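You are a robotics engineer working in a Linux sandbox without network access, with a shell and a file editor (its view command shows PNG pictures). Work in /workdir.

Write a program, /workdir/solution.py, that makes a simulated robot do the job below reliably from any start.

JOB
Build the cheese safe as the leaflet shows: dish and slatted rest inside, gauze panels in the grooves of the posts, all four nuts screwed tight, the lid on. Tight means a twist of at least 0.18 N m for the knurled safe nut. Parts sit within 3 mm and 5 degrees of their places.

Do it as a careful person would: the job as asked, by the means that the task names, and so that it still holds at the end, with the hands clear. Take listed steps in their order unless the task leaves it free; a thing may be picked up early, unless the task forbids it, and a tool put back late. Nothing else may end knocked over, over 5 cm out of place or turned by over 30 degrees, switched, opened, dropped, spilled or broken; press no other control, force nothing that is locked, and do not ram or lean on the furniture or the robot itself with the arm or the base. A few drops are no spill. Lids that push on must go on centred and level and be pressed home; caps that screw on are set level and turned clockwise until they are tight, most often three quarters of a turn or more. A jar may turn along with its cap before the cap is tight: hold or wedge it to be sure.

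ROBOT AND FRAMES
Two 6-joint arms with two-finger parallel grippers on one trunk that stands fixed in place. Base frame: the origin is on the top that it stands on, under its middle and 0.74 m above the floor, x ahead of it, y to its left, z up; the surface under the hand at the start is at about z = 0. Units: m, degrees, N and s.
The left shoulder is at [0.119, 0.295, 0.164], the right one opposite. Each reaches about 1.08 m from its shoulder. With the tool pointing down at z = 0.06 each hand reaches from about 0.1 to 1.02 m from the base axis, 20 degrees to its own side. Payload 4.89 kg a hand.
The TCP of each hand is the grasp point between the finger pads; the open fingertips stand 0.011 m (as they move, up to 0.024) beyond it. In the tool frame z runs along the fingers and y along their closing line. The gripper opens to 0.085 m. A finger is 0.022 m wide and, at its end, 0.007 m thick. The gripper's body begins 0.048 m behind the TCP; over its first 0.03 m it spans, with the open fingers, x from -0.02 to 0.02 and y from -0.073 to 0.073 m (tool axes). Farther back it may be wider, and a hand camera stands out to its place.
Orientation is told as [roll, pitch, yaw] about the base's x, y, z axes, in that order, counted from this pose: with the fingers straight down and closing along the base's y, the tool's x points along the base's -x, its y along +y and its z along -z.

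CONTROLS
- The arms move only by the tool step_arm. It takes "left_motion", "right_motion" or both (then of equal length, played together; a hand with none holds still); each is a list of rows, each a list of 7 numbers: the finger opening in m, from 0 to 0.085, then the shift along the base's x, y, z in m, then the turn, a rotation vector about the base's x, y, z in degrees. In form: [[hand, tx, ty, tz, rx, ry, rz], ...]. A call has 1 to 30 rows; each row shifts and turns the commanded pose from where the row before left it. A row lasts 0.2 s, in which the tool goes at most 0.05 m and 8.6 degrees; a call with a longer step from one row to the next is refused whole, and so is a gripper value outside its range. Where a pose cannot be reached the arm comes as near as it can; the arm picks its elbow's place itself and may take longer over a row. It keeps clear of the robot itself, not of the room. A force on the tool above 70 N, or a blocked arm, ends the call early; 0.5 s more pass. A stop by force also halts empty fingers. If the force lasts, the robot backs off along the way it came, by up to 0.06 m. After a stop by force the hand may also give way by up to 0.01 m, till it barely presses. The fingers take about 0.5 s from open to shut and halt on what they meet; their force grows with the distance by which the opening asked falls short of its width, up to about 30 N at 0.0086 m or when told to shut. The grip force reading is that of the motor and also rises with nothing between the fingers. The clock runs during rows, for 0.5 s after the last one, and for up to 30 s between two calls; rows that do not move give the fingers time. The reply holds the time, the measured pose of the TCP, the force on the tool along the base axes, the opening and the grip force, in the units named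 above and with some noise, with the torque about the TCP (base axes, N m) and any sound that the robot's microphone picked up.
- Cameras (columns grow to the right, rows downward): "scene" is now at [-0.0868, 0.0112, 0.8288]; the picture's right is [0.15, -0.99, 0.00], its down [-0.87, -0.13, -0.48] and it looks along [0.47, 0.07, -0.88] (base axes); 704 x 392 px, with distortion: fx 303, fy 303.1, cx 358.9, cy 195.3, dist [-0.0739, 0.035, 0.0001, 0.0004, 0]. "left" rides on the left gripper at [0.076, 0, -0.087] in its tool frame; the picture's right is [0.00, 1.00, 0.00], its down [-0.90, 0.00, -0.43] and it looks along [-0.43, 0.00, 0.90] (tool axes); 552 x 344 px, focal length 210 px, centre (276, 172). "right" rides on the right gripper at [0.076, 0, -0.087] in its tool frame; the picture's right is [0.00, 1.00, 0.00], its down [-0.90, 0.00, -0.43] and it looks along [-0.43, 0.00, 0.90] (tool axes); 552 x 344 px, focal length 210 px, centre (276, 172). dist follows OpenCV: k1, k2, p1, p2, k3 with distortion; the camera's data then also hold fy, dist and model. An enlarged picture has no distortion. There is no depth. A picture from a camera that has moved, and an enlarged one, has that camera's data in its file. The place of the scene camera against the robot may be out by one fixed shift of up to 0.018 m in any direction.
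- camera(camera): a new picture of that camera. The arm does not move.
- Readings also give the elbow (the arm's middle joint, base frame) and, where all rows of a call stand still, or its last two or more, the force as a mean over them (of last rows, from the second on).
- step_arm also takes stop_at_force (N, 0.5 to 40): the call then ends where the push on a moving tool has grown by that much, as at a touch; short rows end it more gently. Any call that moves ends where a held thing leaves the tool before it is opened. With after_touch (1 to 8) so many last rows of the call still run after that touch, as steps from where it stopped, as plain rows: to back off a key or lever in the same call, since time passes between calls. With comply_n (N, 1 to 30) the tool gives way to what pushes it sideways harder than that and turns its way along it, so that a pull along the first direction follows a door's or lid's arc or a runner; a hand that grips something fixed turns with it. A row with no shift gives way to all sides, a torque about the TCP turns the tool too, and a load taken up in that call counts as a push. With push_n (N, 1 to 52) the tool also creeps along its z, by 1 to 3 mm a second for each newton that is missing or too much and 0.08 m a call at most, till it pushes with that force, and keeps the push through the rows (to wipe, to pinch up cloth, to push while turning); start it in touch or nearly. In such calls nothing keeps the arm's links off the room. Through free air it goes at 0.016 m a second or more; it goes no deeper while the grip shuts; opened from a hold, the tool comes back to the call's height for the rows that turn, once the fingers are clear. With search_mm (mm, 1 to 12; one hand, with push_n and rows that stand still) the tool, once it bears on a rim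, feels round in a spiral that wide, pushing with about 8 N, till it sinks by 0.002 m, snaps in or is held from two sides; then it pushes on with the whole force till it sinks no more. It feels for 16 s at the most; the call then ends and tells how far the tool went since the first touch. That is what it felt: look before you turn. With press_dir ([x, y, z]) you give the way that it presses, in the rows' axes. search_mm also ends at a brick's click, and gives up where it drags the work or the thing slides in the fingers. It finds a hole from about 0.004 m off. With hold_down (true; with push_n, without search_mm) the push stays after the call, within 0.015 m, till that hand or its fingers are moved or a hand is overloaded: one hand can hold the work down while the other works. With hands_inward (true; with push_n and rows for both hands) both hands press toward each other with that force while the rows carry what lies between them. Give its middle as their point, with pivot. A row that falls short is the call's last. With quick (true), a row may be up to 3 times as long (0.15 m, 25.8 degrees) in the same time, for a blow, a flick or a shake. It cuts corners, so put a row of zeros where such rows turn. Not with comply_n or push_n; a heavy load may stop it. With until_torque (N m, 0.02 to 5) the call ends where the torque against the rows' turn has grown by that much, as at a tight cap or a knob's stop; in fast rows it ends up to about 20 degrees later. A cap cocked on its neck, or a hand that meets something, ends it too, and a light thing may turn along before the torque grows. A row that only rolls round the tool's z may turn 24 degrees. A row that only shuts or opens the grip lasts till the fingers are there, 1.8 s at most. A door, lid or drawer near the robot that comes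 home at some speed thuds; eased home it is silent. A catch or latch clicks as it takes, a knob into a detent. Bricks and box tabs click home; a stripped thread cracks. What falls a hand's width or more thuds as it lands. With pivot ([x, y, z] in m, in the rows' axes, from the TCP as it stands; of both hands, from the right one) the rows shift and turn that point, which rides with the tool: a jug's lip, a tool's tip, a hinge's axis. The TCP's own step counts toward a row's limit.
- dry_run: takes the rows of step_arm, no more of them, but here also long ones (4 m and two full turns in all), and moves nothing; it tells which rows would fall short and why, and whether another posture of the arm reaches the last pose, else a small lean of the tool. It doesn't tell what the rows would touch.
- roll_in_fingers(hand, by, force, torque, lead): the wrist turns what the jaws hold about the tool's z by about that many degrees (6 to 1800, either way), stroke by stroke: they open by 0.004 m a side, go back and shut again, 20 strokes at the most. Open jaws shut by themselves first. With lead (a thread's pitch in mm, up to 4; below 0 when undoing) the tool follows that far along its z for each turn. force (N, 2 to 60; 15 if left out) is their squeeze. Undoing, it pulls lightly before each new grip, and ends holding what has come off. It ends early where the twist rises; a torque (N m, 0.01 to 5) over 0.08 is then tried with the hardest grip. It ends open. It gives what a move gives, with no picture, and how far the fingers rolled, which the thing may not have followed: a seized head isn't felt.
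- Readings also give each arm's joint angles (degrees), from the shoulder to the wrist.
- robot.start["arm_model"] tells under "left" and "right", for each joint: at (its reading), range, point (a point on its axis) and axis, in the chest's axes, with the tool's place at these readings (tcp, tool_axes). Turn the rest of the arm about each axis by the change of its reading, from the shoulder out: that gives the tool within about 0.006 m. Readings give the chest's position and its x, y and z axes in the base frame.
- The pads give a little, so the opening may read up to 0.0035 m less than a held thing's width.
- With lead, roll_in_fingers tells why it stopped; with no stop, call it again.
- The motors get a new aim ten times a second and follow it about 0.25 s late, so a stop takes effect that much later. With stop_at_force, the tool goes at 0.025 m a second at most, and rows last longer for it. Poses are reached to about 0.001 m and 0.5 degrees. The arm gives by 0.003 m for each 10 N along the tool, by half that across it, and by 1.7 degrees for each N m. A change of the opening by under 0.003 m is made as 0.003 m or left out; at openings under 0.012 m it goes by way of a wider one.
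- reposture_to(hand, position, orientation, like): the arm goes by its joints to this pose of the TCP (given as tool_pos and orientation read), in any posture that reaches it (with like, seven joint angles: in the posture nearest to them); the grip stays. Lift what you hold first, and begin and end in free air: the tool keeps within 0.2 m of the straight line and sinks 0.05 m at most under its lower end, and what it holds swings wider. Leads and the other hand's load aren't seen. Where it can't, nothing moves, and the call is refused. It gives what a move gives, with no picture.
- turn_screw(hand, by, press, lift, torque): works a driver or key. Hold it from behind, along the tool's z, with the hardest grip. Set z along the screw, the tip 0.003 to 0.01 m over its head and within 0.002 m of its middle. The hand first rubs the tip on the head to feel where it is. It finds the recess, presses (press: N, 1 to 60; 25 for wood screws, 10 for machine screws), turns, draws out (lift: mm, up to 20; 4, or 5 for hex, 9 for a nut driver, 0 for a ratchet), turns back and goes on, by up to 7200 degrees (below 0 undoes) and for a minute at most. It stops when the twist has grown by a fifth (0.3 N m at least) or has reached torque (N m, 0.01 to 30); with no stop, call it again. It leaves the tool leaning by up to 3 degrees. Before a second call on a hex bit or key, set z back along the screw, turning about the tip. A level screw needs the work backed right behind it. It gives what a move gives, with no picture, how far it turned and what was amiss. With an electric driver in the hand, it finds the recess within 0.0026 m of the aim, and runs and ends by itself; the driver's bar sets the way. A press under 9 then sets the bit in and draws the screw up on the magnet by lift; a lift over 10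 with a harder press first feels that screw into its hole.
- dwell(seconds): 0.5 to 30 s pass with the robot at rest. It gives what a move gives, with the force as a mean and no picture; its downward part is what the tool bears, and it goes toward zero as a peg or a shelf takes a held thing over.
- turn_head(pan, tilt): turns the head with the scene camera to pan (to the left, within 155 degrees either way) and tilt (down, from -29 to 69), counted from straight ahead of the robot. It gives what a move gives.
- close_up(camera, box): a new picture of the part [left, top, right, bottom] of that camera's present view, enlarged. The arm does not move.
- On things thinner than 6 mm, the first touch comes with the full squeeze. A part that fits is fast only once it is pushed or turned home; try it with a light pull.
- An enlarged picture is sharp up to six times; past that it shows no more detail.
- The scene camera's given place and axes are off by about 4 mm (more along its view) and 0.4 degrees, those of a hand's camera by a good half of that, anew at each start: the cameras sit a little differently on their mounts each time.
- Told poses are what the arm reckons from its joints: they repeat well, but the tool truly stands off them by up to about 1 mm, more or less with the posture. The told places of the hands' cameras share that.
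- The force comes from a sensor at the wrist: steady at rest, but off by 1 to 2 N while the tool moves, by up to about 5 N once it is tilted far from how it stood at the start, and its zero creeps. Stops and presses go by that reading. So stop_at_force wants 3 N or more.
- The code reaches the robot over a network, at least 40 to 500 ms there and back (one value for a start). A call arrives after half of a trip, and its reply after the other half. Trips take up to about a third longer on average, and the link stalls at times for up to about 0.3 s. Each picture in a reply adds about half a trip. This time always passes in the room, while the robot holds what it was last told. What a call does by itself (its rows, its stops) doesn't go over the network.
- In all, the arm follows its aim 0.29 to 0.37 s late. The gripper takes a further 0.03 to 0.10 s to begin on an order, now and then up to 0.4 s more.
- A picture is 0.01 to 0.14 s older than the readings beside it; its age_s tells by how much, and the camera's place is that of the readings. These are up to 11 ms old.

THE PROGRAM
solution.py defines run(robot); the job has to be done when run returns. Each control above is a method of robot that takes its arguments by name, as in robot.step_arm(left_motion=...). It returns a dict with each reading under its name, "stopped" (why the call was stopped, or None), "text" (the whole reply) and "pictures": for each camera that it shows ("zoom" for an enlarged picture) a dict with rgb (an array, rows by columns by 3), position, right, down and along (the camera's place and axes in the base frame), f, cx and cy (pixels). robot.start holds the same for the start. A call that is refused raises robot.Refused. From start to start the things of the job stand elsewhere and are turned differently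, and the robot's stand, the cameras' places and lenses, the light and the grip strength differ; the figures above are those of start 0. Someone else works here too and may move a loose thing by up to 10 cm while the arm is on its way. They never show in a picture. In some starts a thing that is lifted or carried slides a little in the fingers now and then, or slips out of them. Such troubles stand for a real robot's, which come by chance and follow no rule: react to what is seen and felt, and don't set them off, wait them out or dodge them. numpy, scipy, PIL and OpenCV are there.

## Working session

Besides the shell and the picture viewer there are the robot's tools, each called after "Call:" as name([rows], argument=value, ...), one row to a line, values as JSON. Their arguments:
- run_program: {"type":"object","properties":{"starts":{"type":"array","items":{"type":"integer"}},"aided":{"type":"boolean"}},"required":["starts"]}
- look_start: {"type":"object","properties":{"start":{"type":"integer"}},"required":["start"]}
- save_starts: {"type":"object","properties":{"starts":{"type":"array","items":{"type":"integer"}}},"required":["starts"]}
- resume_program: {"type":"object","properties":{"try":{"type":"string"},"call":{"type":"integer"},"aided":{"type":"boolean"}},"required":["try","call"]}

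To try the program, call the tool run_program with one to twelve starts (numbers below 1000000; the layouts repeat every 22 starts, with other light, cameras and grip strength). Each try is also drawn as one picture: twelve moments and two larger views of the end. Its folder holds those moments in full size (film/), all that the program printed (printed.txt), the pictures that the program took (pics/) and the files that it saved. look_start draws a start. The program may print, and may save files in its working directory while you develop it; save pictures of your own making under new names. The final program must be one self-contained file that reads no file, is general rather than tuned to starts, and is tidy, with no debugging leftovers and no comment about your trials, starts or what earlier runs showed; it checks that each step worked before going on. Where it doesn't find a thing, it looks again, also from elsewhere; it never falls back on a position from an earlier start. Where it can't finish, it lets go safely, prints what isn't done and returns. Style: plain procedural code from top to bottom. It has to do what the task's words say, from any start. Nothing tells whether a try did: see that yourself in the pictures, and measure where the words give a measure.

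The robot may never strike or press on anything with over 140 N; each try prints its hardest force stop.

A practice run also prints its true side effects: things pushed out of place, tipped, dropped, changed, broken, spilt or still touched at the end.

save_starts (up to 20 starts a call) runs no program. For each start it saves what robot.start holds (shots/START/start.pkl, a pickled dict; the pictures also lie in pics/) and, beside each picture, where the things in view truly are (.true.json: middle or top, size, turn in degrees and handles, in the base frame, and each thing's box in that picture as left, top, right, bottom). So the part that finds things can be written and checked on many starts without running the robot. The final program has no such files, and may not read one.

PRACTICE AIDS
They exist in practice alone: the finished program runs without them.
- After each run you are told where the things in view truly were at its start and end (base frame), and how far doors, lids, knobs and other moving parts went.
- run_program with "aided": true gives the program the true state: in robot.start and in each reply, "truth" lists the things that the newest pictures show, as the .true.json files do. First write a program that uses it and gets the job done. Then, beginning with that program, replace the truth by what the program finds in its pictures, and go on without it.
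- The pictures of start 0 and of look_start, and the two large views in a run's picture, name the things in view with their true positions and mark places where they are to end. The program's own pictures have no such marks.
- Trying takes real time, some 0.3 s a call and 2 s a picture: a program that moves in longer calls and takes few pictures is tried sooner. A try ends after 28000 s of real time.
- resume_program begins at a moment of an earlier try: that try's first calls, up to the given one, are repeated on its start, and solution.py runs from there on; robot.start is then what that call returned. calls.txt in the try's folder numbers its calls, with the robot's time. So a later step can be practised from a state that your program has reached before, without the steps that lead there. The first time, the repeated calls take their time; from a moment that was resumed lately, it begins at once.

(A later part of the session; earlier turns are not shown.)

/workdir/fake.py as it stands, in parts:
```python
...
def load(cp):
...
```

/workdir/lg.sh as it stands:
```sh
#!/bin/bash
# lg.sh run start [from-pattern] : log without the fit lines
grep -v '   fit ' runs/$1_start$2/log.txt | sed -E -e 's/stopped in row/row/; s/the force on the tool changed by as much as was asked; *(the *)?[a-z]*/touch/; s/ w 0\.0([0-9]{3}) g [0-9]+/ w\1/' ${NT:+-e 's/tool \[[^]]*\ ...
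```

```bash
cd /workdir && grep -n "SLIP" runs/040_start277/log.txt; W=230 ./lg.sh 040 277 SLIP | head -70; ls runs/040_start277 runs/040_start277/film | head -60
```

```text
362: 730.5 SLIP short 2 tool [379.0 321.9 279.3 | -0.3 -0.3 34.9] F [-0.4, 0.7, -0.5] T [-0.11, -0.04, 0.01] w 0.0000 g 31 stopped in row 12 (left hand): the held thing left the tool; None
 730.5 SLIP short 2 tool [379.0 321.9 279.3 | -0.3 -0.3 34.9] F [-0.4, 0.7, -0.5] T [-0.11, -0.04, 0.01] w000 row 12 (left hand): the held thing left the tool; None
 730.5 TROUBLE the short 2 slipped out of the fingers
 730.5 CHECKPOINT trouble short 2 call 354 wall 3400 cpu 82
 745.7 spots []
 745.7 kept k_010_short2.pkl
 745.7 option [467.1 324.5 10.3 | -89.3 -5.9 67.9] 0.59 gap -0.0
 745.7 option [396.1 295.6 4.7 | -85.6 -0.9 -22.5] 0.41 gap -3.4
 745.7 inspected short 2 2 [467.1 324.5 10.3 | -89.3 -5.9 67.9] 0.59 hunt [0.53 0.31 0.2 ]
 745.7 option [465.0 321.8 18.4 | -76.6 16.5 70.3] 0.20 gap -2.7
 745.7 option [399.2 294.3 45.7 | -107.9 11.8 -23.6] 0.23 gap -4.2
 745.7 inspected short 2 2 [465.0 321.8 18.4 | -76.6 16.5 70.3] 0.20 hunt [0.53 0.31 0.2 ]
 745.7 option [460.7 472.5 37.0 | 90.6 55.3 1.0] 0.29 gap -9.0
 745.7 option [428.4 416.4 83.3 | 144.7 0.1 90.1] 0.20 gap -6.4
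 745.7 inspected short 2 2 [461.6 363.5 36.3 | -89.4 55.3 1.0] 0.29 hunt [0.53 0.31 0.2 ]
 758.3 kept k_011_short2.pkl
 758.3 option [467.1 324.3 8.7 | -88.4 -6.0 67.9] 0.64 gap -0.2
 758.3 option [467.1 324.3 8.7 | -88.4 -6.1 67.9] 0.64 gap -0.3
 758.3 option [467.1 324.3 8.7 | -88.3 -6.0 67.9] 0.64 gap -0.2
 758.3 option [467.1 324.3 8.7 | -88.4 -6.0 67.9] 0.64 gap -0.2
 758.3 option [396.3 294.3 5.3 | -84.1 1.4 -22.0] 0.40 gap 0.4
 758.3 inspected short 2 2 [467.1 324.3 8.7 | -88.4 -6.1 67.9] 0.64 hunt [0.53 0.22 0.16]
 787.7 scoop plan short 2 cost 3.02 [32.7 0.0 -18.4 | 0.0 0.0 0.0] under [479.3 352.1 32.7 | -45.0 6.1 -112.1] lift [-0.044  0.009  0.076]
 800.9 STOP row 13 (left hand): touch [491.6 348.5 37.8 | -45.0 6.0 -111.9] F [-1.1, 0.9, 2.0] T [-0.1, -0.08, 0.06] w296 
 802.5 at grasp short 2 [1.6 -0.9 -7.6 | -0.3 0.0 -0.2] tool [492.3 348.2 38.4 | -44.9 6.0 -111.9] F [-0.6, 0.2, 1.3] T [-0.05, -0.13, -0.01] w300
 804.8 TROUBLE the fingers did not get round the short 2
 804.8 CHECKPOINT trouble short 2 call 397 wall 3635 cpu 99
 821.5 kept k_012_short2.pkl
 821.5 option [467.0 324.4 9.2 | -88.6 -5.9 67.9] 0.57 gap -0.0
 821.5 option [467.0 324.4 9.1 | -88.5 -5.9 67.9] 0.57 gap -0.1
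 821.5 option [467.0 324.4 9.3 | -88.6 -6.0 67.9] 0.56 gap 0.1
 821.5 option [366.0 365.1 11.9 | -91.5 5.9 -112.1] 0.57 gap -0.0
 821.5 option [437.1 394.9 16.3 | -95.8 -1.7 158.1] 0.43 gap 0.4
 821.5 inspected short 2 2 [467.0 324.4 9.1 | -88.5 -5.9 67.9] 0.57 hunt [0.57 0.22 0.17]
 852.0 scoop plan short 2 cost 3.09 [32.7 0.0 -18.4 | 0.0 0.0 0.0] under [479.2 352.3 32.9 | -45.0 5.9 -112.1] lift [-0.044  0.009  0.075]
 864.8 STOP row 14 (left hand): touch [490.0 347.5 37.0 | -45.2 6.1 -112.4] F [-1.3, 0.8, 1.5] T [-0.02, -0.05, 0.02] w300 
 866.4 at grasp short 2 [-0.2 -0.9 -6.5 | -0.1 0.4 0.1] tool [491.0 346.9 37.8 | -45.2 6.1 -112.4] F [-1.2, 1.1, 1.5] T [-0.05, -0.05, 0.04] w296
 868.7 TROUBLE the fingers did not get round the short 2
 868.7 CHECKPOINT trouble short 2 call 434 wall 3852 cpu 109
 884.7 kept k_013_short2.pkl
 884.7 option [467.1 324.6 8.8 | -88.4 -5.8 67.9] 0.59 gap -0.2
 884.7 option [467.1 324.6 8.7 | -88.4 -5.7 67.9] 0.59 gap -0.2
 884.7 option [467.1 324.6 8.9 | -88.4 -5.9 67.9] 0.59 gap -0.1
 884.7 option [366.0 365.3 11.8 | -91.6 5.7 -112.1] 0.59 gap -0.1
 884.7 option [437.2 395.1 16.4 | -95.8 -1.7 158.1] 0.43 gap 0.5
 884.7 inspected short 2 2 [467.1 324.6 8.7 | 88.4 5.7 -112.1] 0.59 hunt [0.56 0.25 0.18]
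 915.7 scoop plan short 2 cost 3.25 [-32.7 0.0 -18.4 | 0.0 0.0 180.0] under [475.5 354.1 32.6 | -35.0 5.7 -112.1] lift [-0.058  0.013  0.088]
 927.7 STOP row 12 (left hand): touch [487.7 349.0 37.8 | -35.7 5.5 -112.1] F [-1.1, 0.8, 1.7] T [-0.07, -0.1, 0.03] w296 
 929.3 at grasp short 2 [0.6 0.5 -9.1 | 0.2 -0.2 0.1] tool [488.7 348.3 38.9 | -35.7 5.5 -112.1] F [-0.5, 1.0, 0.3] T [-0.12, -0.1, 0.05] w300
 931.7 TROUBLE the fingers did not get round the short 2
 931.7 CHECKPOINT trouble short 2 call 471 wall 4064 cpu 119
 947.6 kept k_014_short2.pkl
 947.6 option [467.2 324.4 9.6 | 88.5 6.0 -112.1] 0.58 gap 0.5
 947.6 option [467.2 324.4 9.7 | 88.5 6.1 -112.1] 0.58 gap 0.5
 947.6 option [467.2 324.4 9.6 | 88.6 6.0 -112.1] 0.58 gap 0.4
 947.6 option [366.1 365.1 12.4 | -91.5 6.0 -112.1] 0.58 gap 0.5
 947.6 option [437.2 394.9 16.6 | -95.8 -1.6 158.0] 0.40 gap 0.6
 947.6 inspected short 2 2 [467.2 324.4 9.6 | 88.6 6.0 -112.1] 0.58 hunt [0.54 0.2  0.17]
 978.3 scoop plan short 2 cost 4.45 [-32.7 0.0 -18.4 | 0.0 0.0 180.0] under [479.3 352.3 33.6 | -45.0 6.0 -112.1] lift [-0.044  0.009  0.075]
 990.6 STOP row 13 (left hand): touch [492.2 347.7 38.0 | -45.3 5.8 -112.0] F [-1.3, 0.9, 1.9] T [-0.05, -0.11, 0.02] w296 
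 992.2 at grasp short 2 [1.2 0.2 -7.9 | 0.1 -0.1 0.1] tool [493.4 347.6 38.1 | -45.3 5.7 -112.0] F [-0.8, 0.7, 0.8] T [-0.09, -0.16, 0.0] w300
 994.5 TROUBLE the fingers did not get round the short 2
 994.5 CHECKPOINT trouble short 2 call 508 wall 4275 cpu 129
1011.0 kept k_015_short2.pkl
1011.0 option [466.2 324.3 9.4 | 88.6 6.0 -112.2] 0.58 gap 0.1
1011.0 option [466.2 324.3 9.5 | 88.6 6.1 -112.2] 0.57 gap 0.2
1011.0 option [466.2 324.3 9.3 | 88.6 5.9 -112.2] 0.58 gap 0.1
1011.0 option [365.2 365.2 12.1 | -91.4 6.0 -112.2] 0.58 gap 0.1
1011.0 option [436.4 395.0 16.2 | -95.7 -1.6 157.9] 0.43 gap 0.3
1011.0 inspected short 2 2 [466.2 324.3 9.3 | 88.6 5.9 -112.2] 0.58 hunt [0.56 0.25 0.22]
1041.3 scoop plan short 2 cost 4.79 [-32.7 0.0 -18.4 | 0.0 0.0 180.0] under [474.6 353.7 33.3 | -35.0 5.9 -112.2] lift [-0.058  0.013  0.087]
runs/040_start277:
calls.txt
cp_112.pkl
cp_119.pkl
cp_137.pkl
cp_148.pkl
cp_152.pkl
cp_182.pkl
cp_197.pkl
cp_216.pkl
cp_236.pkl
cp_254.pkl
cp_265.pkl
cp_286.pkl
cp_300.pkl
cp_311.pkl
cp_332.pkl
cp_343.pkl
cp_354.pkl
cp_397.pkl
cp_434.pkl
cp_471.pkl
cp_50.pkl
cp_508.pkl
cp_545.pkl
cp_582.pkl
cp_619.pkl
cp_656.pkl
cp_693.pkl
cp_730.pkl
cp_74.pkl
cp_767.pkl
cp_778.pkl
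cp_81.pkl
film
film.png
k_001_long1.pkl
k_002_long1.pkl
k_003_stuck.pkl
k_004_long1.pkl
k_005_long1.pkl
k_006_stuck.pkl
k_007_long0.pkl
k_008_long0.pkl
k_009_stuck.pkl
k_010_short2.pkl
k_011_short2.pkl
k_012_short2.pkl
k_013_short2.pkl
k_014_short2.pkl
k_015_short2.pkl
k_016_short2.pkl
k_017_short2.pkl
k_018_short2.pkl
k_019_short2.pkl
k_020_short2.pkl
k_021_short2.pkl
k_022_short2.pkl
log.txt
pics
```

```bash
cd /workdir && grep -n "SLIP" runs/040_start268/log.txt; W=230 ./lg.sh 040 268 SLIP | grep -v option | head -80
```

```text
271: 524.1 SLIP long 0 tool [493.9 353.2 319.7 | -1.4 -15.6 39.7] F [2.1, -0.1, -0.1] T [0.0, 0.29, 0.05] w 0.0000 g 32 stopped in row 12 (left hand): the held thing left the tool; None
 524.1 SLIP long 0 tool [493.9 353.2 319.7 | -1.4 -15.6 39.7] F [2.1, -0.1, -0.1] T [0.0, 0.29, 0.05] w000 row 12 (left hand): the held thing left the tool; None
 524.1 TROUBLE the long 0 slipped out of the fingers
 524.1 CHECKPOINT trouble long 0 call 281 wall 2486 cpu 54
 539.1 spots []
 539.1 kept k_004_long0.pkl
 539.1 inspected long 0 2 [522.4 408.3 12.1 | 89.7 0.6 47.8] 0.71 hunt [0.52 0.36 0.26]
 539.1 inspected long 0 2 [599.1 332.2 15.7 | -82.0 1.8 47.8] 0.26 hunt [0.52 0.36 0.26]
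 539.1 inspected long 0 2 [554.6 426.1 83.2 | 18.6 -86.5 29.2] 0.10 hunt [0.52 0.36 0.26]
 550.4 kept k_005_long0.pkl
 550.4 inspected long 0 2 [522.4 408.4 10.8 | 89.6 0.2 47.8] 0.62 hunt [0.54 0.29 0.22]
 575.4 scoop plan long 0 cost 2.95 [52.5 0.0 -18.4 | 0.0 0.0 180.0] under [560.2 445.1 31.3 | -35.0 0.2 47.8] lift [ 0.044 -0.039  0.086]
 584.9 STOP row 12 (left hand): touch [550.7 453.5 38.7 | -34.8 0.1 47.8] F [1.0, -1.1, 0.6] T [0.13, 0.06, 0.02] w299 
 586.3 at grasp long 0 [0.1 -0.1 -10.1 | -0.0 -0.1 -0.0] tool [550.0 454.1 39.7 | -34.8 0.1 47.8] F [0.8, -1.3, -0.5] T [0.15, 0.08, 0.03] w299
 588.3 TROUBLE the fingers did not get round the long 0
 588.3 CHECKPOINT trouble long 0 call 324 wall 2716 cpu 70
 603.0 kept k_006_long0.pkl
 603.0 inspected long 0 2 [522.3 408.3 10.3 | 89.4 -0.1 47.8] 0.69 hunt [0.54 0.24 0.24]
 629.2 scoop plan long 0 cost 3.35 [-52.5 0.0 127.4 | 180.0 0.0 180.0] under [565.4 298.4 32.0 | 35.0 -0.1 47.8] lift [-0.043  0.039  0.084]
 639.1 at grasp long 0 [-0.4 0.1 0.4 | -0.1 -0.1 -0.6] tool [573.0 292.6 31.0 | 35.9 -0.4 48.2] F [2.4, -1.3, 2.0] T [0.04, 0.16, 0.05] w299
 645.1 scooped tool [523.0 338.2 114.3 | 35.9 -0.4 48.2] F [2.7, -0.9, 1.0] T [0.06, 0.23, 0.05] w299
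 646.2 closed tool [523.1 338.2 115.2 | 36.0 -0.4 48.2] F [3.1, -1.2, 0.9] T [0.1, 0.27, 0.06] w000
 649.6 TROUBLE the fingers did not get hold of the long 0
 649.6 CHECKPOINT trouble long 0 call 363 wall 2949 cpu 80
 663.5 kept k_007_long0.pkl
 663.5 inspected long 0 2 [515.2 431.9 10.7 | 89.6 0.2 41.0] 0.60 hunt [0.57 0.27 0.27]
 688.4 scoop plan long 0 cost 3.27 [-26.2 0.0 127.4 | 180.0 0.0 180.0] under [564.9 334.9 32.2 | 35.0 0.2 41.0] lift [-0.038  0.044  0.085]
 697.4 STOP row 11 (left hand): touch [575.8 323.4 38.6 | 35.7 -0.1 40.8] F [3.3, -0.7, 1.6] T [0.03, 0.25, 0.12] w299 
 698.8 at grasp long 0 [-0.5 0.0 -10.6 | 0.0 -0.1 0.1] tool [575.8 323.2 39.6 | 35.8 -0.1 40.8] F [2.7, -0.7, 0.8] T [0.03, 0.23, 0.1] w299
 700.7 TROUBLE the fingers did not get round the long 0
 700.7 CHECKPOINT trouble long 0 call 400 wall 3121 cpu 89
 714.9 kept k_008_long0.pkl
 714.9 inspected long 0 2 [587.3 349.2 10.8 | -89.5 0.3 41.1] 0.56 hunt [0.56 0.25 0.2 ]
 739.8 scoop plan long 0 cost 2.60 [0.0 0.0 -18.4 | 0.0 0.0 180.0] under [585.2 351.8 31.5 | 35.0 0.3 41.1] lift [-0.038  0.044  0.086]
 748.5 STOP row 12 (left hand): touch [595.0 341.7 38.6 | 34.8 0.2 40.9] F [3.1, -0.2, 2.0] T [-0.05, 0.25, 0.14] w299 
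 749.9 at grasp long 0 [-0.1 -0.3 -10.3 | 0.1 -0.2 0.3] tool [595.4 340.8 39.5 | 34.8 0.2 40.9] F [2.7, -0.1, 1.0] T [-0.04, 0.23, 0.12] w299
 751.8 TROUBLE the fingers did not get round the long 0
 751.8 CHECKPOINT trouble long 0 call 437 wall 3277 cpu 97
 766.0 kept k_009_long0.pkl
 766.0 inspected long 0 2 [587.5 349.5 10.6 | -89.6 0.1 41.1] 0.58 hunt [0.56 0.25 0.23]
 791.0 scoop plan long 0 cost 3.49 [52.5 0.0 127.4 | 180.0 0.0 180.0] under [557.5 463.7 31.9 | -35.0 0.1 41.1] lift [ 0.039 -0.044  0.085]
 799.1 STOP row 11 (left hand): touch [547.5 474.6 38.7 | -35.6 0.2 40.7] F [1.1, -0.6, 0.0] T [0.11, 0.1, -0.01] w299 
 800.5 at grasp long 0 [0.1 -0.1 -10.2 | 0.2 0.2 0.2] tool [547.3 474.2 39.8 | -35.7 0.2 40.7] F [0.5, -1.3, -0.5] T [0.16, 0.06, 0.04] w299
 802.5 TROUBLE the fingers did not get round the long 0
 802.5 CHECKPOINT trouble long 0 call 474 wall 3432 cpu 105
 817.5 kept k_010_long0.pkl
 817.5 inspected long 0 2 [515.1 431.8 10.5 | 89.5 -0.0 41.1] 0.67 hunt [0.52 0.3  0.27]
 843.3 scoop plan long 0 cost 3.95 [-26.2 0.0 127.4 | 180.0 0.0 180.0] under [564.8 334.8 32.1 | 35.0 -0.0 41.1] lift [-0.038  0.044  0.084]
 852.2 STOP row 12 (left hand): touch [574.8 322.7 38.7 | 35.9 0.1 40.7] F [3.1, -0.6, 1.5] T [0.05, 0.22, 0.1] w299 
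 853.6 at grasp long 0 [0.5 -0.6 -11.4 | -0.0 0.1 0.4] tool [575.5 321.7 39.7 | 36.0 0.1 40.7] F [2.5, -0.9, 1.1] T [0.04, 0.21, 0.07] w299
 855.6 TROUBLE the fingers did not get round the long 0
 855.6 CHECKPOINT trouble long 0 call 511 wall 3602 cpu 115
 870.1 kept k_011_long0.pkl
 870.1 inspected long 0 2 [587.3 349.3 11.0 | -89.8 0.2 41.1] 0.58 hunt [0.55 0.28 0.2 ]
 895.9 scoop plan long 0 cost 3.22 [-26.2 0.0 -18.4 | 0.0 0.0 180.0] under [565.4 334.5 31.7 | 35.0 0.2 41.1] lift [-0.038  0.044  0.086]
 904.6 STOP row 11 (left hand): touch [575.4 323.5 38.8 | 35.6 -0.2 40.9] F [3.0, -0.9, 1.3] T [0.04, 0.24, 0.1] w299 
 906.0 at grasp long 0 [-0.4 -0.7 -11.1 | -0.2 -0.0 0.0] tool [576.0 322.7 39.6 | 35.6 -0.2 40.9] F [2.5, -0.6, 0.7] T [0.02, 0.22, 0.09] w299
 908.0 TROUBLE the fingers did not get round the long 0
 908.0 CHECKPOINT trouble long 0 call 548 wall 3774 cpu 124
 922.4 kept k_012_long0.pkl
 922.4 inspected long 0 2 [587.2 349.4 10.5 | -89.5 0.0 41.1] 0.55 hunt [0.55 0.25 0.21]
 947.6 scoop plan long 0 cost 4.35 [105.9 0.0 70.8 | 0.0 -90.0 0.0] under [604.2 458.0 31.7 | -35.0 0.5 -48.9] lift [-0.064 -0.058  0.139]
 957.7 STOP row 12 (left hand): touch [611.7 467.1 38.7 | -34.7 0.0 -48.5] F [2.8, -0.4, 0.2] T [0.07, 0.32, -0.19] w299 
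 959.1 at grasp long 0 [0.1 -0.2 -8.9 | 0.1 0.1 -0.2] tool [612.5 467.8 39.6 | -34.8 0.1 -48.5] F [2.2, -0.3, -0.7] T [0.06, 0.33, -0.18] w299
 961.2 TROUBLE the fingers did not get round the long 0
 961.2 CHECKPOINT trouble long 0 call 585 wall 3963 cpu 133
 976.6 kept k_013_long0.pkl
 976.6 inspected long 0 2 [515.1 431.9 10.4 | 89.7 -0.0 41.1] 0.59 hunt [0.5  0.21 0.2 ]
1002.9 scoop plan long 0 cost 3.87 [105.9 0.0 54.5 | 180.0 90.0 0.0] under [614.3 446.4 31.4 | -35.0 -0.3 -48.9] lift [-0.066 -0.056  0.139]
1013.0 STOP row 13 (left hand): touch [623.1 454.6 38.9 | -34.4 -0.1 -48.9] F [2.3, 0.0, -0.6] T [0.05, 0.34, -0.17] w299 
1014.3 at grasp long 0 [-0.1 0.0 -9.4 | -0.4 0.2 0.1] tool [623.8 455.7 39.6 | -34.5 -0.1 -48.8] F [1.9, -0.5, -0.8] T [0.08, 0.29, -0.18] w299
1016.5 TROUBLE the fingers did not get round the long 0
1016.5 CHECKPOINT trouble long 0 call 622 wall 4154 cpu 142
1032.0 kept k_014_long0.pkl
1032.0 inspected long 0 2 [515.2 431.8 10.1 | 89.5 0.1 41.1] 0.59 hunt [0.5  0.2  0.19]
1058.3 scoop plan long 0 cost 5.98 [0.0 0.0 127.4 | 180.0 0.0 180.0] under [584.7 352.1 31.6 | 35.0 0.1 41.1] lift [-0.038  0.044  0.084]
1067.6 STOP row 12 (left hand): touch [595.3 341.5 38.6 | 36.1 0.0 41.5] F [2.7, 0.5, 1.8] T [-0.05, 0.31, 0.16] w299 
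1069.0 at grasp long 0 [-1.0 -0.5 -10.8 | -0.3 0.0 -0.3] tool [596.3 340.6 39.8 | 36.1 -0.1 41.5] F [2.9, 0.3, 0.7] T [-0.1, 0.27, 0.16] w299
1071.0 TROUBLE the fingers did not get round the long 0
1071.0 CHECKPOINT trouble long 0 call 659 wall 4341 cpu 151
1085.2 kept k_015_long0.pkl
```

```bash
cd /workdir && ls shots | head -30; python3 - <<'E'
import json,glob
for s in (4,13):
    f=glob.glob(f'shots/{s}/pics/*scene*.true.json')
    if not f: f=glob.glob(f'shots/{s}/**/*.true.json',recursive=True)
    d=json.load(open(f[0]))
    d=d if isinstance(d,list) else d.get('things',d)
    for t in d:
        print(s,{k:v for k,v in t.items() if k!='box'})
E
```

```text
0
1
10
11
12
13
14
15
16
17
18
19
2
20
202
21
215
22
23
24
25
26
27
28
29
3
30
31
32
33
4 {'name': 'cheese safe base', 'centre': [0.196, 0.146, 0.08], 'size': [0.23, 0.164, 0.159], 'yaw': 82.0, 'tilt': 0, 'foot_top_z': [0.0, 0.159]}
4 {'name': 'grooved safe post', 'centre': [0.275, 0.534, 0.066], 'size': [0.024, 0.024, 0.116], 'yaw': 90.0, 'tilt': 0, 'foot_top_z': [0.008, 0.124]}
4 {'name': 'grooved safe post', 'centre': [0.275, 0.468, 0.066], 'size': [0.024, 0.024, 0.116], 'yaw': 90.0, 'tilt': 0, 'foot_top_z': [0.008, 0.124]}
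4 {'name': 'grooved safe post', 'centre': [0.275, 0.402, 0.066], 'size': [0.024, 0.024, 0.116], 'yaw': 90.0, 'tilt': 0, 'foot_top_z': [0.008, 0.124]}
4 {'name': 'grooved safe post', 'centre': [0.275, 0.336, 0.066], 'size': [0.024, 0.024, 0.116], 'yaw': 90.0, 'tilt': 0, 'foot_top_z': [0.008, 0.124]}
4 {'name': 'long gauze panel', 'centre': [0.425, 0.435, 0.063], 'size': [0.175, 0.006, 0.109], 'yaw': -90.0, 'tilt': 0, 'foot_top_z': [0.008, 0.117]}
4 {'name': 'long gauze panel', 'centre': [0.49, 0.435, 0.063], 'size': [0.175, 0.006, 0.109], 'yaw': -90.0, 'tilt': 0, 'foot_top_z': [0.008, 0.117]}
4 {'name': 'short gauze panel', 'centre': [0.355, 0.504, 0.063], 'size': [0.109, 0.006, 0.109], 'yaw': -90.0, 'tilt': 0, 'foot_top_z': [0.008, 0.117]}
4 {'name': 'short gauze panel', 'centre': [0.355, 0.366, 0.063], 'size': [0.109, 0.006, 0.109], 'yaw': -90.0, 'tilt': 0, 'foot_top_z': [0.008, 0.117]}
4 {'name': 'little vinegar dish', 'centre': [0.618, 0.343, 0.018], 'size': [0.042, 0.042, 0.019], 'yaw': 3.0, 'tilt': 0, 'foot_top_z': [0.008, 0.027]}
4 {'name': 'slatted cheese rest', 'centre': [0.632, 0.477, 0.03], 'size': [0.156, 0.09, 0.044], 'yaw': 117.0, 'tilt': 0, 'foot_top_z': [0.008, 0.052]}
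4 {'name': 'safe top frame', 'centre': [0.436, -0.235, 0.024], 'size': [0.226, 0.16, 0.012], 'yaw': -90.0, 'tilt': 0, 'foot_top_z': [0.018, 0.03]}
4 {'name': 'cheese safe lid', 'centre': [0.292, -0.183, 0.03], 'size': [0.162, 0.102, 0.044], 'yaw': -90.0, 'tilt': 0, 'foot_top_z': [0.008, 0.052]}
4 {'name': 'knurled safe nut', 'centre': [0.265, -0.349, 0.017], 'size': [0.027, 0.027, 0.017], 'yaw': -90.0, 'tilt': 0, 'foot_top_z': [0.008, 0.025]}
4 {'name': 'knurled safe nut', 'centre': [0.419, -0.089, 0.01], 'size': [0.027, 0.027, 0.017], 'yaw': 127.0, 'tilt': 8, 'foot_top_z': [-0.001, 0.02]}
4 {'name': 'knurled safe nut', 'centre': [0.309, -0.379, 0.012], 'size': [0.027, 0.027, 0.017], 'yaw': 11.0, 'tilt': 50, 'foot_top_z': [-0.007, 0.03]}
13 {'name': 'cheese safe base', 'centre': [0.251, 0.161, 0.08], 'size': [0.23, 0.164, 0.159], 'yaw': -124.0, 'tilt': 0, 'foot_top_z': [0.0, 0.159]}
13 {'name': 'grooved safe post', 'centre': [0.225, 0.452, 0.066], 'size': [0.024, 0.024, 0.116], 'yaw': 90.0, 'tilt': 0, 'foot_top_z': [0.008, 0.124]}
13 {'name': 'grooved safe post', 'centre': [0.225, 0.386, 0.066], 'size': [0.024, 0.024, 0.116], 'yaw': 90.0, 'tilt': 0, 'foot_top_z': [0.008, 0.124]}
13 {'name': 'long gauze panel', 'centre': [0.375, 0.485, 0.063], 'size': [0.175, 0.006, 0.109], 'yaw': -90.0, 'tilt': 0, 'foot_top_z': [0.008, 0.117]}
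13 {'name': 'long gauze panel', 'centre': [0.44, 0.485, 0.063], 'size': [0.175, 0.006, 0.109], 'yaw': -90.0, 'tilt': 0, 'foot_top_z': [0.008, 0.117]}
13 {'name': 'short gauze panel', 'centre': [0.305, 0.554, 0.063], 'size': [0.109, 0.006, 0.109], 'yaw': -90.0, 'tilt': 0, 'foot_top_z': [0.008, 0.117]}
13 {'name': 'short gauze panel', 'centre': [0.305, 0.416, 0.063], 'size': [0.109, 0.006, 0.109], 'yaw': -90.0, 'tilt': 0, 'foot_top_z': [0.008, 0.117]}
13 {'name': 'little vinegar dish', 'centre': [0.566, 0.367, 0.018], 'size': [0.042, 0.042, 0.019], 'yaw': 29.0, 'tilt': 0, 'foot_top_z': [0.008, 0.027]}
13 {'name': 'slatted cheese rest', 'centre': [0.601, 0.56, 0.027], 'size': [0.156, 0.09, 0.044], 'yaw': 107.0, 'tilt': 7, 'foot_top_z': [0.0, 0.054]}
13 {'name': 'safe top frame', 'centre': [0.386, -0.185, 0.024], 'size': [0.226, 0.16, 0.012], 'yaw': -90.0, 'tilt': 0, 'foot_top_z': [0.018, 0.03]}
13 {'name': 'cheese safe lid', 'centre': [0.242, -0.133, 0.03], 'size': [0.162, 0.102, 0.044], 'yaw': -90.0, 'tilt': 0, 'foot_top_z': [0.008, 0.052]}
13 {'name': 'knurled safe nut', 'centre': [0.197, -0.255, 0.017], 'size': [0.027, 0.027, 0.017], 'yaw': 10.0, 'tilt': 0, 'foot_top_z': [0.008, 0.025]}
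13 {'name': 'knurled safe nut', 'centre': [0.215, -0.299, 0.017], 'size': [0.027, 0.027, 0.017], 'yaw': -90.0, 'tilt': 0, 'foot_top_z': [0.008, 0.025]}
13 {'name': 'knurled safe nut', 'centre': [0.256, -0.248, 0.017], 'size': [0.027, 0.027, 0.017], 'yaw': 43.0, 'tilt': 0, 'foot_top_z': [0.008, 0.025]}
13 {'name': 'knurled safe nut', 'centre': [0.271, -0.299, 0.017], 'size': [0.027, 0.027, 0.017], 'yaw': -90.0, 'tilt': 0, 'foot_top_z': [0.008, 0.025]}
13 {'name': 'safe shelf board', 'centre': [0.54, 0.485, 0.004], 'size': [0.26, 0.11, 0.008], 'yaw': -90.0, 'tilt': 0, 'foot_top_z': [0.0, 0.008]}
```

View /workdir/runs/040_start277/film.png

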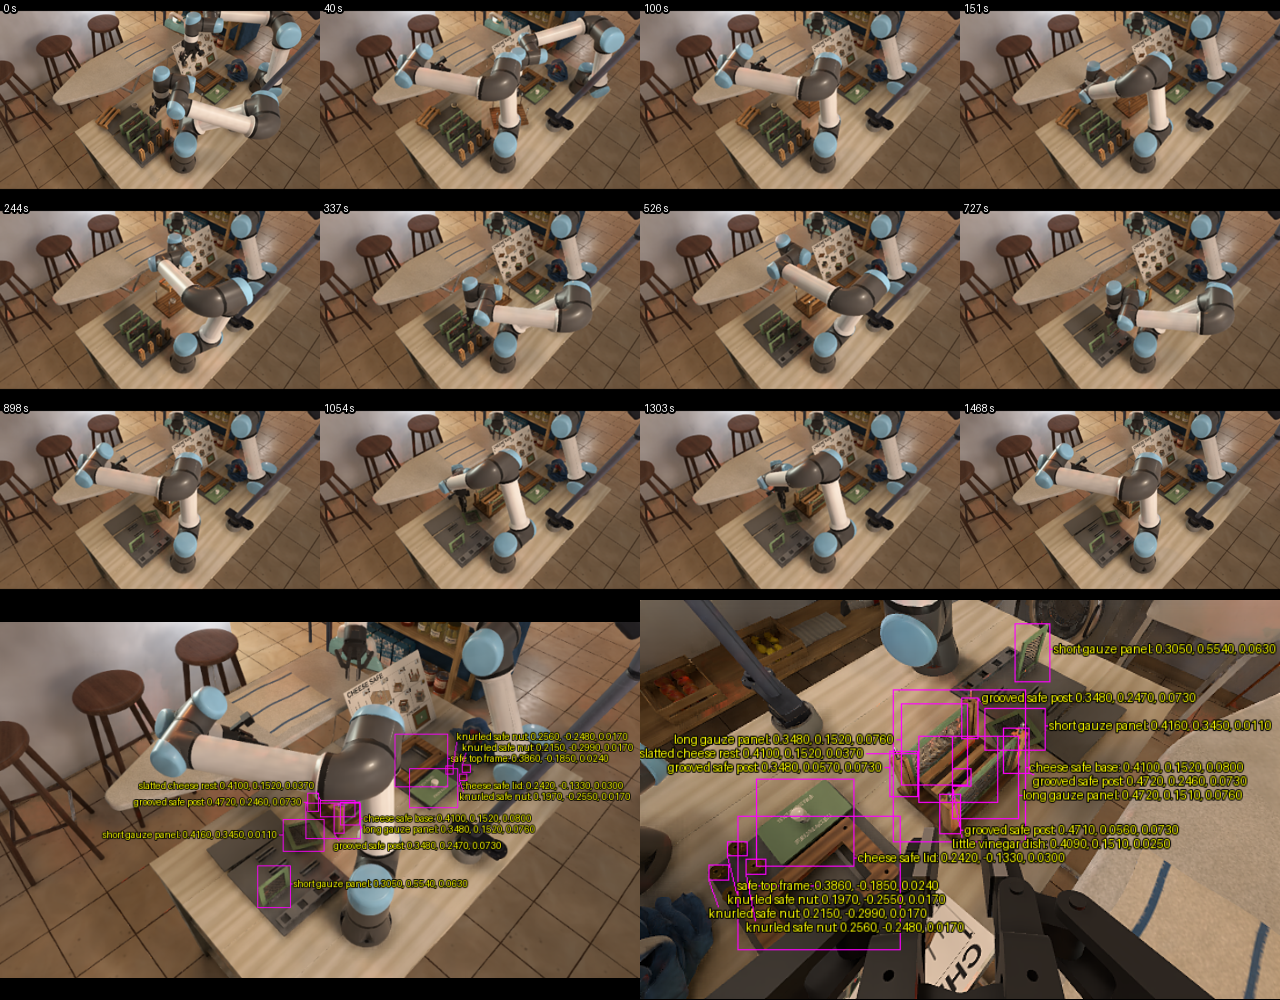

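```bash
cd /workdir && python3 - <<'E'
import json,glob,collections
for s in range(0,40):
    T={}
    for f in glob.glob(f'shots/{s}/**/*.true.json',recursive=True):
        d=json.load(open(f)); d=d if isinstance(d,list) else d.get('things',d)
        for t in d: T[(t['name'],tuple(t['centre']))]=t
    L=sorted(t['centre'] for t in T.values() if t['name']=='long gauze panel')
    o=[(t['name'],t['centre'],t['size'],t['yaw']) for t in T.values() if not any(w in t['name'] for w in ('panel','post','nut','dish','rest','lid','frame','base'))]
    if L and s<22: print(s,'rack',round(L[0][0]-0.045,3),L[0][1],o)
E
```

```text
0 rack 0.33 0.385 [('safe shelf board', [0.568, 0.41, 0.004], [0.26, 0.11, 0.008], -89.0)]
1 rack 0.33 0.385 []
2 rack 0.33 0.485 [('cheese safe leaflet', [0.581, -0.267, 0.133], [0.42, 0.193, 0.265], -89.0)]
3 rack 0.38 0.385 []
4 rack 0.38 0.435 []
5 rack 0.38 0.335 []
6 rack 0.33 0.385 []
7 rack 0.38 0.435 [('cheese safe leaflet', [0.634, -0.325, 0.133], [0.42, 0.193, 0.265], -90.0)]
8 rack 0.38 0.385 []
9 rack 0.38 0.335 []
10 rack 0.38 0.485 []
11 rack 0.33 0.385 [('cheese safe leaflet', [0.577, -0.36, 0.133], [0.42, 0.193, 0.265], -90.0)]
12 rack 0.33 0.435 []
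13 rack 0.33 0.485 [('safe shelf board', [0.54, 0.485, 0.004], [0.26, 0.11, 0.008], -90.0)]
14 rack 0.33 0.485 []
15 rack 0.38 0.285 [('cheese safe leaflet', [0.629, -0.433, 0.133], [0.42, 0.193, 0.265], -89.0)]
16 rack 0.38 0.335 []Traceback (most recent call last):
  File "<stdin>", line 8, in <module>
KeyError: 'size'
```

```bash
cd /workdir && diff src_039hook/f_hand.py src/f_hand.py | grep '^<' | cut -c3- | head -120; diff src_039hook/g_steps.py src/g_steps.py; cat exp/h1.py
```

```text
ANY_WAY, STEEPEST, SCOOP_OPENING, HOOK, DRAG = range(0, 360, 20), 72, 0.03, 0.078, 0.06
def tipping(panel, end, side):
    """The tool's poses that tip a flat panel up about one of its rails, and the panel's pose after that.

    One finger hooks the other rail's edge while the second one bears on the face; at last the first one alone steers the top.
    """
    ahead = unit(end * panel[:3, 2] * (1, 1, 0))
    hinge, way = pose(apply(panel, (1 + end) / 2 * PANEL_H * Z) - 0.003 * Z, np.c_[ahead, np.cross(Z, ahead), Z]), []
    for angle in (0, 1.5, *range(4, 89, 4), 90, 91):
        R = turn((min(angle, 68) - 3) * Y) @ pointing(90 * side)
        tip = turn(angle * Y) @ (-PANEL_H, 0, 0.0018) + min(angle / 30, 1) * 0.008 * X
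        way.append(hinge @ pose(tip - R @ (0, side * HOOK / 2, tip_reach(HOOK)), R))
    return way, hinge @ pose(0.008 * X, turn(90 * Y)) @ inverse(hinge) @ panel


def plan_tipping(hand, name, panel):
    """The cost of the best clear way to tip up a panel that lies flat at this pose, with its rail and the hand's side."""
    best, others = (np.inf, 0, 0), solids_of([other for other in things if other not in (name, "table")])
    for end, side in itertools.product((1, -1), (1, -1)):
        way, standing = tipping(panel, end, side)
        cost = max(awkwardness(hand, T) for T in way[::3]) + whim()
        if cost < best[0] and solid_gap(moved(standing, part_spheres(things[name]["kind"])), others) > 0.004:
            room = clearance(hand, [raised(way[-1], 0.02)] + way[:3:-2], HOOK, [name])
            if room > 0.003:
                cost += cramp(hand, way[0], OPEN, 0.06, [name, "table"]) + 60 * max(0.01 - room, 0)
                best = min(best, (cost, end, side))
    return best


def drag_goals(hand, name):
    """Poses that a flat panel can slide to and be tipped up in, the best first, each with the path of its middle."""
    kind, panel = things[name]["kind"], things[name]["pose"]
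    middle, options = middle_of(kind, panel), []
    spheres = moved(shifted(panel, -middle), part_spheres(kind))
    others = solids_of([other for other in things if other not in (name, "table")])
    spots = [np.array([x, y, 0.003]) for x in np.arange(0.14, 0.62, 0.04) for y in np.arange(-0.4, 0.62, 0.04)]
    for spot, spin in itertools.product(sorted(spots, key=lambda spot: np.linalg.norm(spot - middle))[:120], range(-90, 90, 18)):
        if len(options) < 8 and solid_gap(moved(pose(spot, yaw=spin), spheres), others) > 0.012:
            path = [pose(middle)] + line(pose(middle), pose(np.r_[spot[:2], middle[2]], yaw=spin), 0.008, 4.0)
            if all(solid_gap(moved(raised(T, 0.002), spheres), others) > -0.002 for T in path[::2]):
                goal = pose(spot, yaw=spin) @ shifted(panel, -middle)
                cost = plan_tipping(hand, name, goal)[0] + 3 * np.linalg.norm(spot - middle) + abs(spin) / 200
                options += [(cost, len(options), goal, path)] if cost < np.inf else []
    return [option[2:] for option in sorted(options)]


def plan_drag(hand, name):
    """The tool's poses that drag a flat panel to where the hand can tip it up, and the panel's pose there. None when there is no way."""
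    start = pose(middle_of(things[name]["kind"], things[name]["pose"]))
    presses = [pose(R=pointing(yaw, lean)) @ pose(-(tip_reach(DRAG) + 0.005) * Z) for yaw in range(0, 360, 30) for lean in (0, -20, 20)]
    presses = sorted((press for press in presses if cramp(hand, start @ press, DRAG, 0.06, [name, "table"]) < np.inf),
                     key=lambda press: awkwardness(hand, start @ press) + whim())
    ways = (([T @ press for T in path], goal) for goal, path in (drag_goals(hand, name) if presses else ()) for press in presses)
    clear = ((way, goal) for way, goal in ways if clearance(hand, way[::-2], DRAG, [name, "table"]) > 0.003)
    return next(((way, goal) for way, goal in itertools.islice(clear, 5) if can_reach(hand, way[0])), None)


    return True


def tip_up(hand, name):
    """Stands a panel that lies flat on the table up on a rail. Returns False where there is no room for that."""
    set_grip(hand, OPEN)
    cost, end, side = plan_tipping(hand, name, things[name]["pose"])
    if cost == np.inf or not can_reach(hand, tipping(things[name]["pose"], end, side)[0][0]):
        return False
    reach_for(hand, name, inverse(things[name]["pose"]) @ raised(tipping(things[name]["pose"], end, side)[0][0], 0.003))
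    way, standing = tipping(things[name]["pose"], end, side)
    creep(hand, raised(way[0], -0.008), limit=3.0)
    log("tip touch", show(inverse(way[0]) @ tool(hand)), state(hand))
    set_grip(hand, HOOK)
    log("tip hooked", show(inverse(way[0]) @ tool(hand)), state(hand))
    way = [shifted(T, (tool(hand) - way[0])[:3, 3]) for T in way[1:]]
    send(hand, way, push_n=8.0, press_dir=[0, 0, -1])
    log("tipped", show(inverse(way[-1]) @ tool(hand)), state(hand))
    send(hand, line(tool(hand), raised(tool(hand), 0.02), 0.003))
    things[name]["pose"] = standing
    return True


def drag(hand, name):
    """Drags a flat panel with the fingertips to where there is room to tip it up. Returns False where there is no way."""
    set_grip(hand, DRAG)
    plan = plan_drag(hand, name)
    if plan is None:
        return False
    way, goal = plan
    log("drag plan", show(things[name]["pose"]), "to", show(goal), show(way[0] @ pose(R=DOWN)))
    travel(hand, raised(way[0], 0.012))
    creep(hand, raised(way[0], -0.01), 0.002)
    send(hand, [shifted(T, (tool(hand) - way[0])[:3, 3]) for T in way[1:]], push_n=6.0, press_dir=[0, 0, -1])
    log("dragged", state(hand))
    send(hand, line(tool(hand), raised(tool(hand), 0.03), 0.01))
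    things[name]["pose"] = goal
149d148
<     is_flat, height = abs(things[name]["pose"][2, 1]) > 0.98, middle_of(kind, things[name]["pose"])[2]
154,157d152
<     for hand in HANDS if kind in PANELS and is_flat else ():
<         work_with(hand)
<         if height < 0.006 and tip_up(hand, name) or drag(hand, name):
<             return None
DROPS = {}
LIMIT = 380
MODE = [0]
_send = send
def send(hand, poses, still=2, **o):
    if o.get("push_n") == 8.0 and MODE[0] == 1:
        n = len(poses); log("position mode")
        return _send(hand, [raised(T, 0.0012 * min(k / 15, 1)) for k, T in enumerate(poses)], still)
    if o.get("push_n") == 8.0 and MODE[0] == 2: o["push_n"] = 12.0
    try: return _send(hand, poses, still, **o)
    except now["robot"].Refused as e:
        log("REFUSED", e); o.pop("press_dir", None)
        if o.get("push_n") == 6.0: return _send(hand, poses, still, **o)
        return _send(hand, poses, still)
def truth(name):
    kind = things[name]["kind"]; m = middle_of(kind, things[name]["pose"])
    L = sorted([t for t in now.get("truth") or [] if kind in t["name"]], key=lambda t: np.linalg.norm(np.array(t["centre"]) - m))
    log("STATE", name, np.round(m, 3), show(things[name]["pose"]), "TRUE", [(t["centre"], t["yaw"], t["tilt"]) for t in L[:1]])
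def lay(kind, on_rack):
    rng = RNG[0]; name = next_part(kind)
    places = [raised(p, 0.012) for p in spare_places(name, [turn(s * 40 * X) for s in (1, -1)])]
    rng.shuffle(places)
    hand, k = take_for(name, places[:14], 0.02)
    if not hand: hand, k = take_for(name, places, 0.02)
    if not hand: return log("NO LAY", kind)
    travel(hand, places[k] @ inverse(now["held"][hand]["pose"]))
    now["held"][hand] = None; del things[name]["from"]; set_grip(hand, 0.085)
    send(hand, line(tool(hand), raised(tool(hand), 0.1)))
    log("DROPPED", name, show(things[name]["pose"]))
    find_again(name); truth(name)
    for _ in range(5):
        if abs(things[name]["pose"][2, 1]) < 0.98 or now["reply"]["clock"] > LIMIT: break
        checkpoint("flat " + name)
        for hand in HANDS:
            work_with(hand)
            if tip_up(hand, name): log("TIPPED mode", MODE[0]); MODE[0] = (MODE[0] + 1) % 3; break
            if drag(hand, name): log("DRAGGED"); break
        else: return log("NO WAY")
        find_again(name); truth(name)
    if tilt_of(things[name]["pose"]) < 5 or tilt_of(things[name]["pose"]) > 175:
        log("STANDS", name)
        if now["reply"]["clock"] < LIMIT - 50:
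            hand, k = take_for(name, [things[name]["pose"]], 0.02)
            log("TAKEN", hand)
            if hand:
                home = [things["rack"]["pose"] @ T for kk, T in RACK if kk == kind and all(apart(things["rack"]["pose"] @ T, t["pose"])[0] > 0.02 for n, t in things.items() if t["kind"] == kind and n != name)]
                put_down(hand, home + [h @ pose(yaw=180) for h in home] + [h @ OVERTURNS[kind] for h in home] + [h @ OVERTURNS[kind] @ pose(yaw=180) for h in home]); find_again(name)
def run(robot):
    def body():
        start(robot); rng = RNG[0]; MODE[0] = int(rng.integers(3))
        for kind in (["long", "short", "long"] if rng.random() < 0.5 else ["short", "long", "short"]):
            if now["reply"]["clock"] > LIMIT - 100: break
            log("MODE", kind); now.update(leeway=0.0, missed=0, deadline=LIMIT + 30)
            try: lay(kind, False)
            except Exception as t:
                log("HARNESS", traceback.format_exc())
                for h in HANDS:
                    if now["held"][h]: lift_clear(h); put_down(h)
    guarded(body)
```

```bash
cd /workdir; cat fake.py; cat t43.py | head -60; cat exp/devlog.py | head -90; nproc
```

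```text
"""kinematic fake robot for code-path tests: exec's solution.py with vision stubbed"""
import sys, pickle, re, numpy as np, time
from scipy.spatial.transform import Rotation
def load(cp):
    G={'__name__':'sol'}; src=open('/workdir/solution.py').read().replace('LOG = open("log.txt", "w")','import sys; LOG = sys.stdout')
    exec(compile(src,'solution.py','exec'),G)
    d=pickle.load(open(cp,'rb')); now=G['now']; things=G['things']
    things.update(d['things']); now.update(d['now']); now['reply']=dict(d['reply'])
    now.setdefault('missed',0); now.setdefault('chance',np.random.default_rng(0)); now.setdefault('leeway',0.)
    if d['cloth']: G['SHAPES']['cloth']=d['cloth']
    G['SHAPES']['safe']=G['merged']([('base',np.eye(4)),*now['built'].values()])
    class R:
        n=0
        class Refused(Exception): pass
        def dry_run(s,**k): return {'text':'ok'}
        def step_arm(s,**k):
            r=dict(now['reply']); r['stopped']=None
            for h in ('left','right'):
                rows=k.get(h+'_motion')
                if rows is None: continue
                assert 0<len(rows)<=30,len(rows)
                p=np.array(r[h+'_tool_pos'],float); Q=Rotation.from_euler('xyz',r[h+'_orientation'],degrees=True)
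                for row in rows:
                    assert np.linalg.norm(row[1:4])<=0.0501 and (np.linalg.norm(row[4:])<=8.61 or 'until_torque' in k or len(rows)==15),row
                    p=p+row[1:4]; Q=Rotation.from_rotvec(row[4:],degrees=True)*Q
                w=rows[-1][0]
                if w==0:
                    near=min((t for t in things.values() if t['kind'] in G['GRIPS']),key=lambda t:np.linalg.norm(G['middle_of'](t['kind'],t['pose'])-p)-0.8*G['size_of'](t['kind']))
                    w=G['GRIPS'][near['kind']][2] if not now['held'][h] else now['held'][h]['width']
                r[h+'_tool_pos']=p.tolist(); r[h+'_orientation']=Q.as_euler('xyz',degrees=True).tolist(); r[h+'_grip_width']=w
                r['clock']+=0.2*len(rows)+0.7
            return r
    now['robot']=R()
    G['measure']=lambda *a,**k: True
    G['confirm']=lambda hand,name: True
    G['checkpoint']=lambda *a,**k: None
    G['_locate']=lambda *a: None
    return G
from fake import *
import io,warnings
warnings.filterwarnings('ignore')
d=sys.argv[1]
ms=re.findall(r'CHECKPOINT post \d+ done call (\d+)',open(d+'/log.txt').read())
G=load(d+'/cp_%s.pkl'%ms[3]); globals().update({k:v for k,v in G.items() if k[:2]!='__'}); G['LOG']=io.StringIO()
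name=[n for n in things if things[n]['kind']=='long'][0]
for hand in HANDS:
  work_with(hand); set_grip(hand,DRAG)
  for c,yaw in (((.23,0),90),((.2,-.1),70),((.14,0),90),((.2,.1),20)):
    things[name]['pose']=pose((c[0],c[1]+site()[1],.003),turn(yaw*Z)@turn(90*X))@pose(-PANEL_H/2*Z)
    t=time.time(); direct=plan_tipping(hand,name,things[name]['pose']); g=drag_goals(hand,name); t1=time.time()-t
    p=plan_drag(hand,name)
    print(hand,c,yaw,'direct %.2f'%direct[0],len(g),[np.round(middle_of('long',x[0])[:2]-(0,site()[1]),2).tolist()+[round(yaw_of(x[0]))] for x in g[:3]],p is not None,'%.1f %.1f'%(t1,time.time()-t-t1),flush=True)
import pickle, base64, zlib, time, traceback
LOG = open("log.txt", "w")
T0 = time.time()
def log(*a):
    print("%6.1f" % now["reply"].get("clock", 0), *a, *(["wall %.0f cpu %.0f" % (time.time() - T0, time.process_time())] if a[0] == "CHECKPOINT" else []), file=LOG, flush=True)
def show(T):
    return "[%.1f %.1f %.1f | %.1f %.1f %.1f]" % (*(T[:3, 3] * 1e3), *Rotation.from_matrix(T[:3, :3]).as_euler("xyz", degrees=True))
def state(h):
    r = now["reply"]
    return "tool %s F %s T %s w %.4f g %.0f" % (show(tool(h) @ pose(R=DOWN)), r[h + "_force"], r[h + "_torque"], r[h + "_grip_width"], r[h + "_grasp_force"])
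class Counting:
    def __init__(s, r, n=0): s.r, s.n, s.start, s.Refused = r, n, r.start, r.Refused
    def __getattr__(s, k):
        def f(**kw):
            s.n += 1
            out = getattr(s.r, k)(**kw)
            s.last = out
            if k in ('camera', 'close_up') and out.get('truth') is not None: now['truth'] = out['truth']
            return out
        return f
def checkpoint(label, **extra):
    n = now["robot"].n
    log("CHECKPOINT", label, "call", n)
    pickle.dump(dict(things=things, now={k: v for k, v in now.items() if k not in ("robot", "reply")}, reply={k: v for k, v in now["reply"].items() if k != "pictures"}, cloth=SHAPES.get("cloth"), extra=extra, n=n), open("cp_%d.pkl" % n, "wb"))
def restore(robot, blob):
    d = pickle.loads(zlib.decompress(base64.b64decode(blob)))
    things.clear(); things.update(d["things"]); now.clear(); now.update(d["now"]); now.update(robot=Counting(robot, d["n"]), reply=d["reply"])
    if d["cloth"]: SHAPES["cloth"] = d["cloth"]
    SHAPES["safe"] = merged([("base", np.eye(4)), *now["built"].values()])
    return d["extra"]
def guarded(f):
    try: f()
    except Exception as e:
        log(traceback.format_exc()); print("FAILED", repr(e)); checkpoint("failed")
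KEPT = [0]
def keep_pics(name, pics, force=False, place=None, radius=None):
    if not (force or name[:4] in ("long", "shor", "stuc")): return
    KEPT[0] += 1
    out = []
    for pic in pics:
        q = {k: v for k, v in pic.items() if k not in ("log", "blurred", "tints")}
        q["jpg"] = cv2.imencode(".jpg", np.clip(np.exp(pic["log"]) - 8 + 0.5, 0, 255).astype(np.uint8)[:, :, ::-1], [1, 95])[1]
        out.append(q)
    f = "k_%03d_%s.pkl" % (KEPT[0], name.replace(" ", ""))
    pickle.dump(dict(pics=out, things=things, now={k: v for k, v in now.items() if k not in ("robot", "reply")}, reply={k: v for k, v in now["reply"].items() if k != "pictures"}, cloth=SHAPES.get("cloth"), extra=name, place=place, radius=radius, truth=now.get("truth")), open(f, "wb"))
    log("kept", f)
2
```

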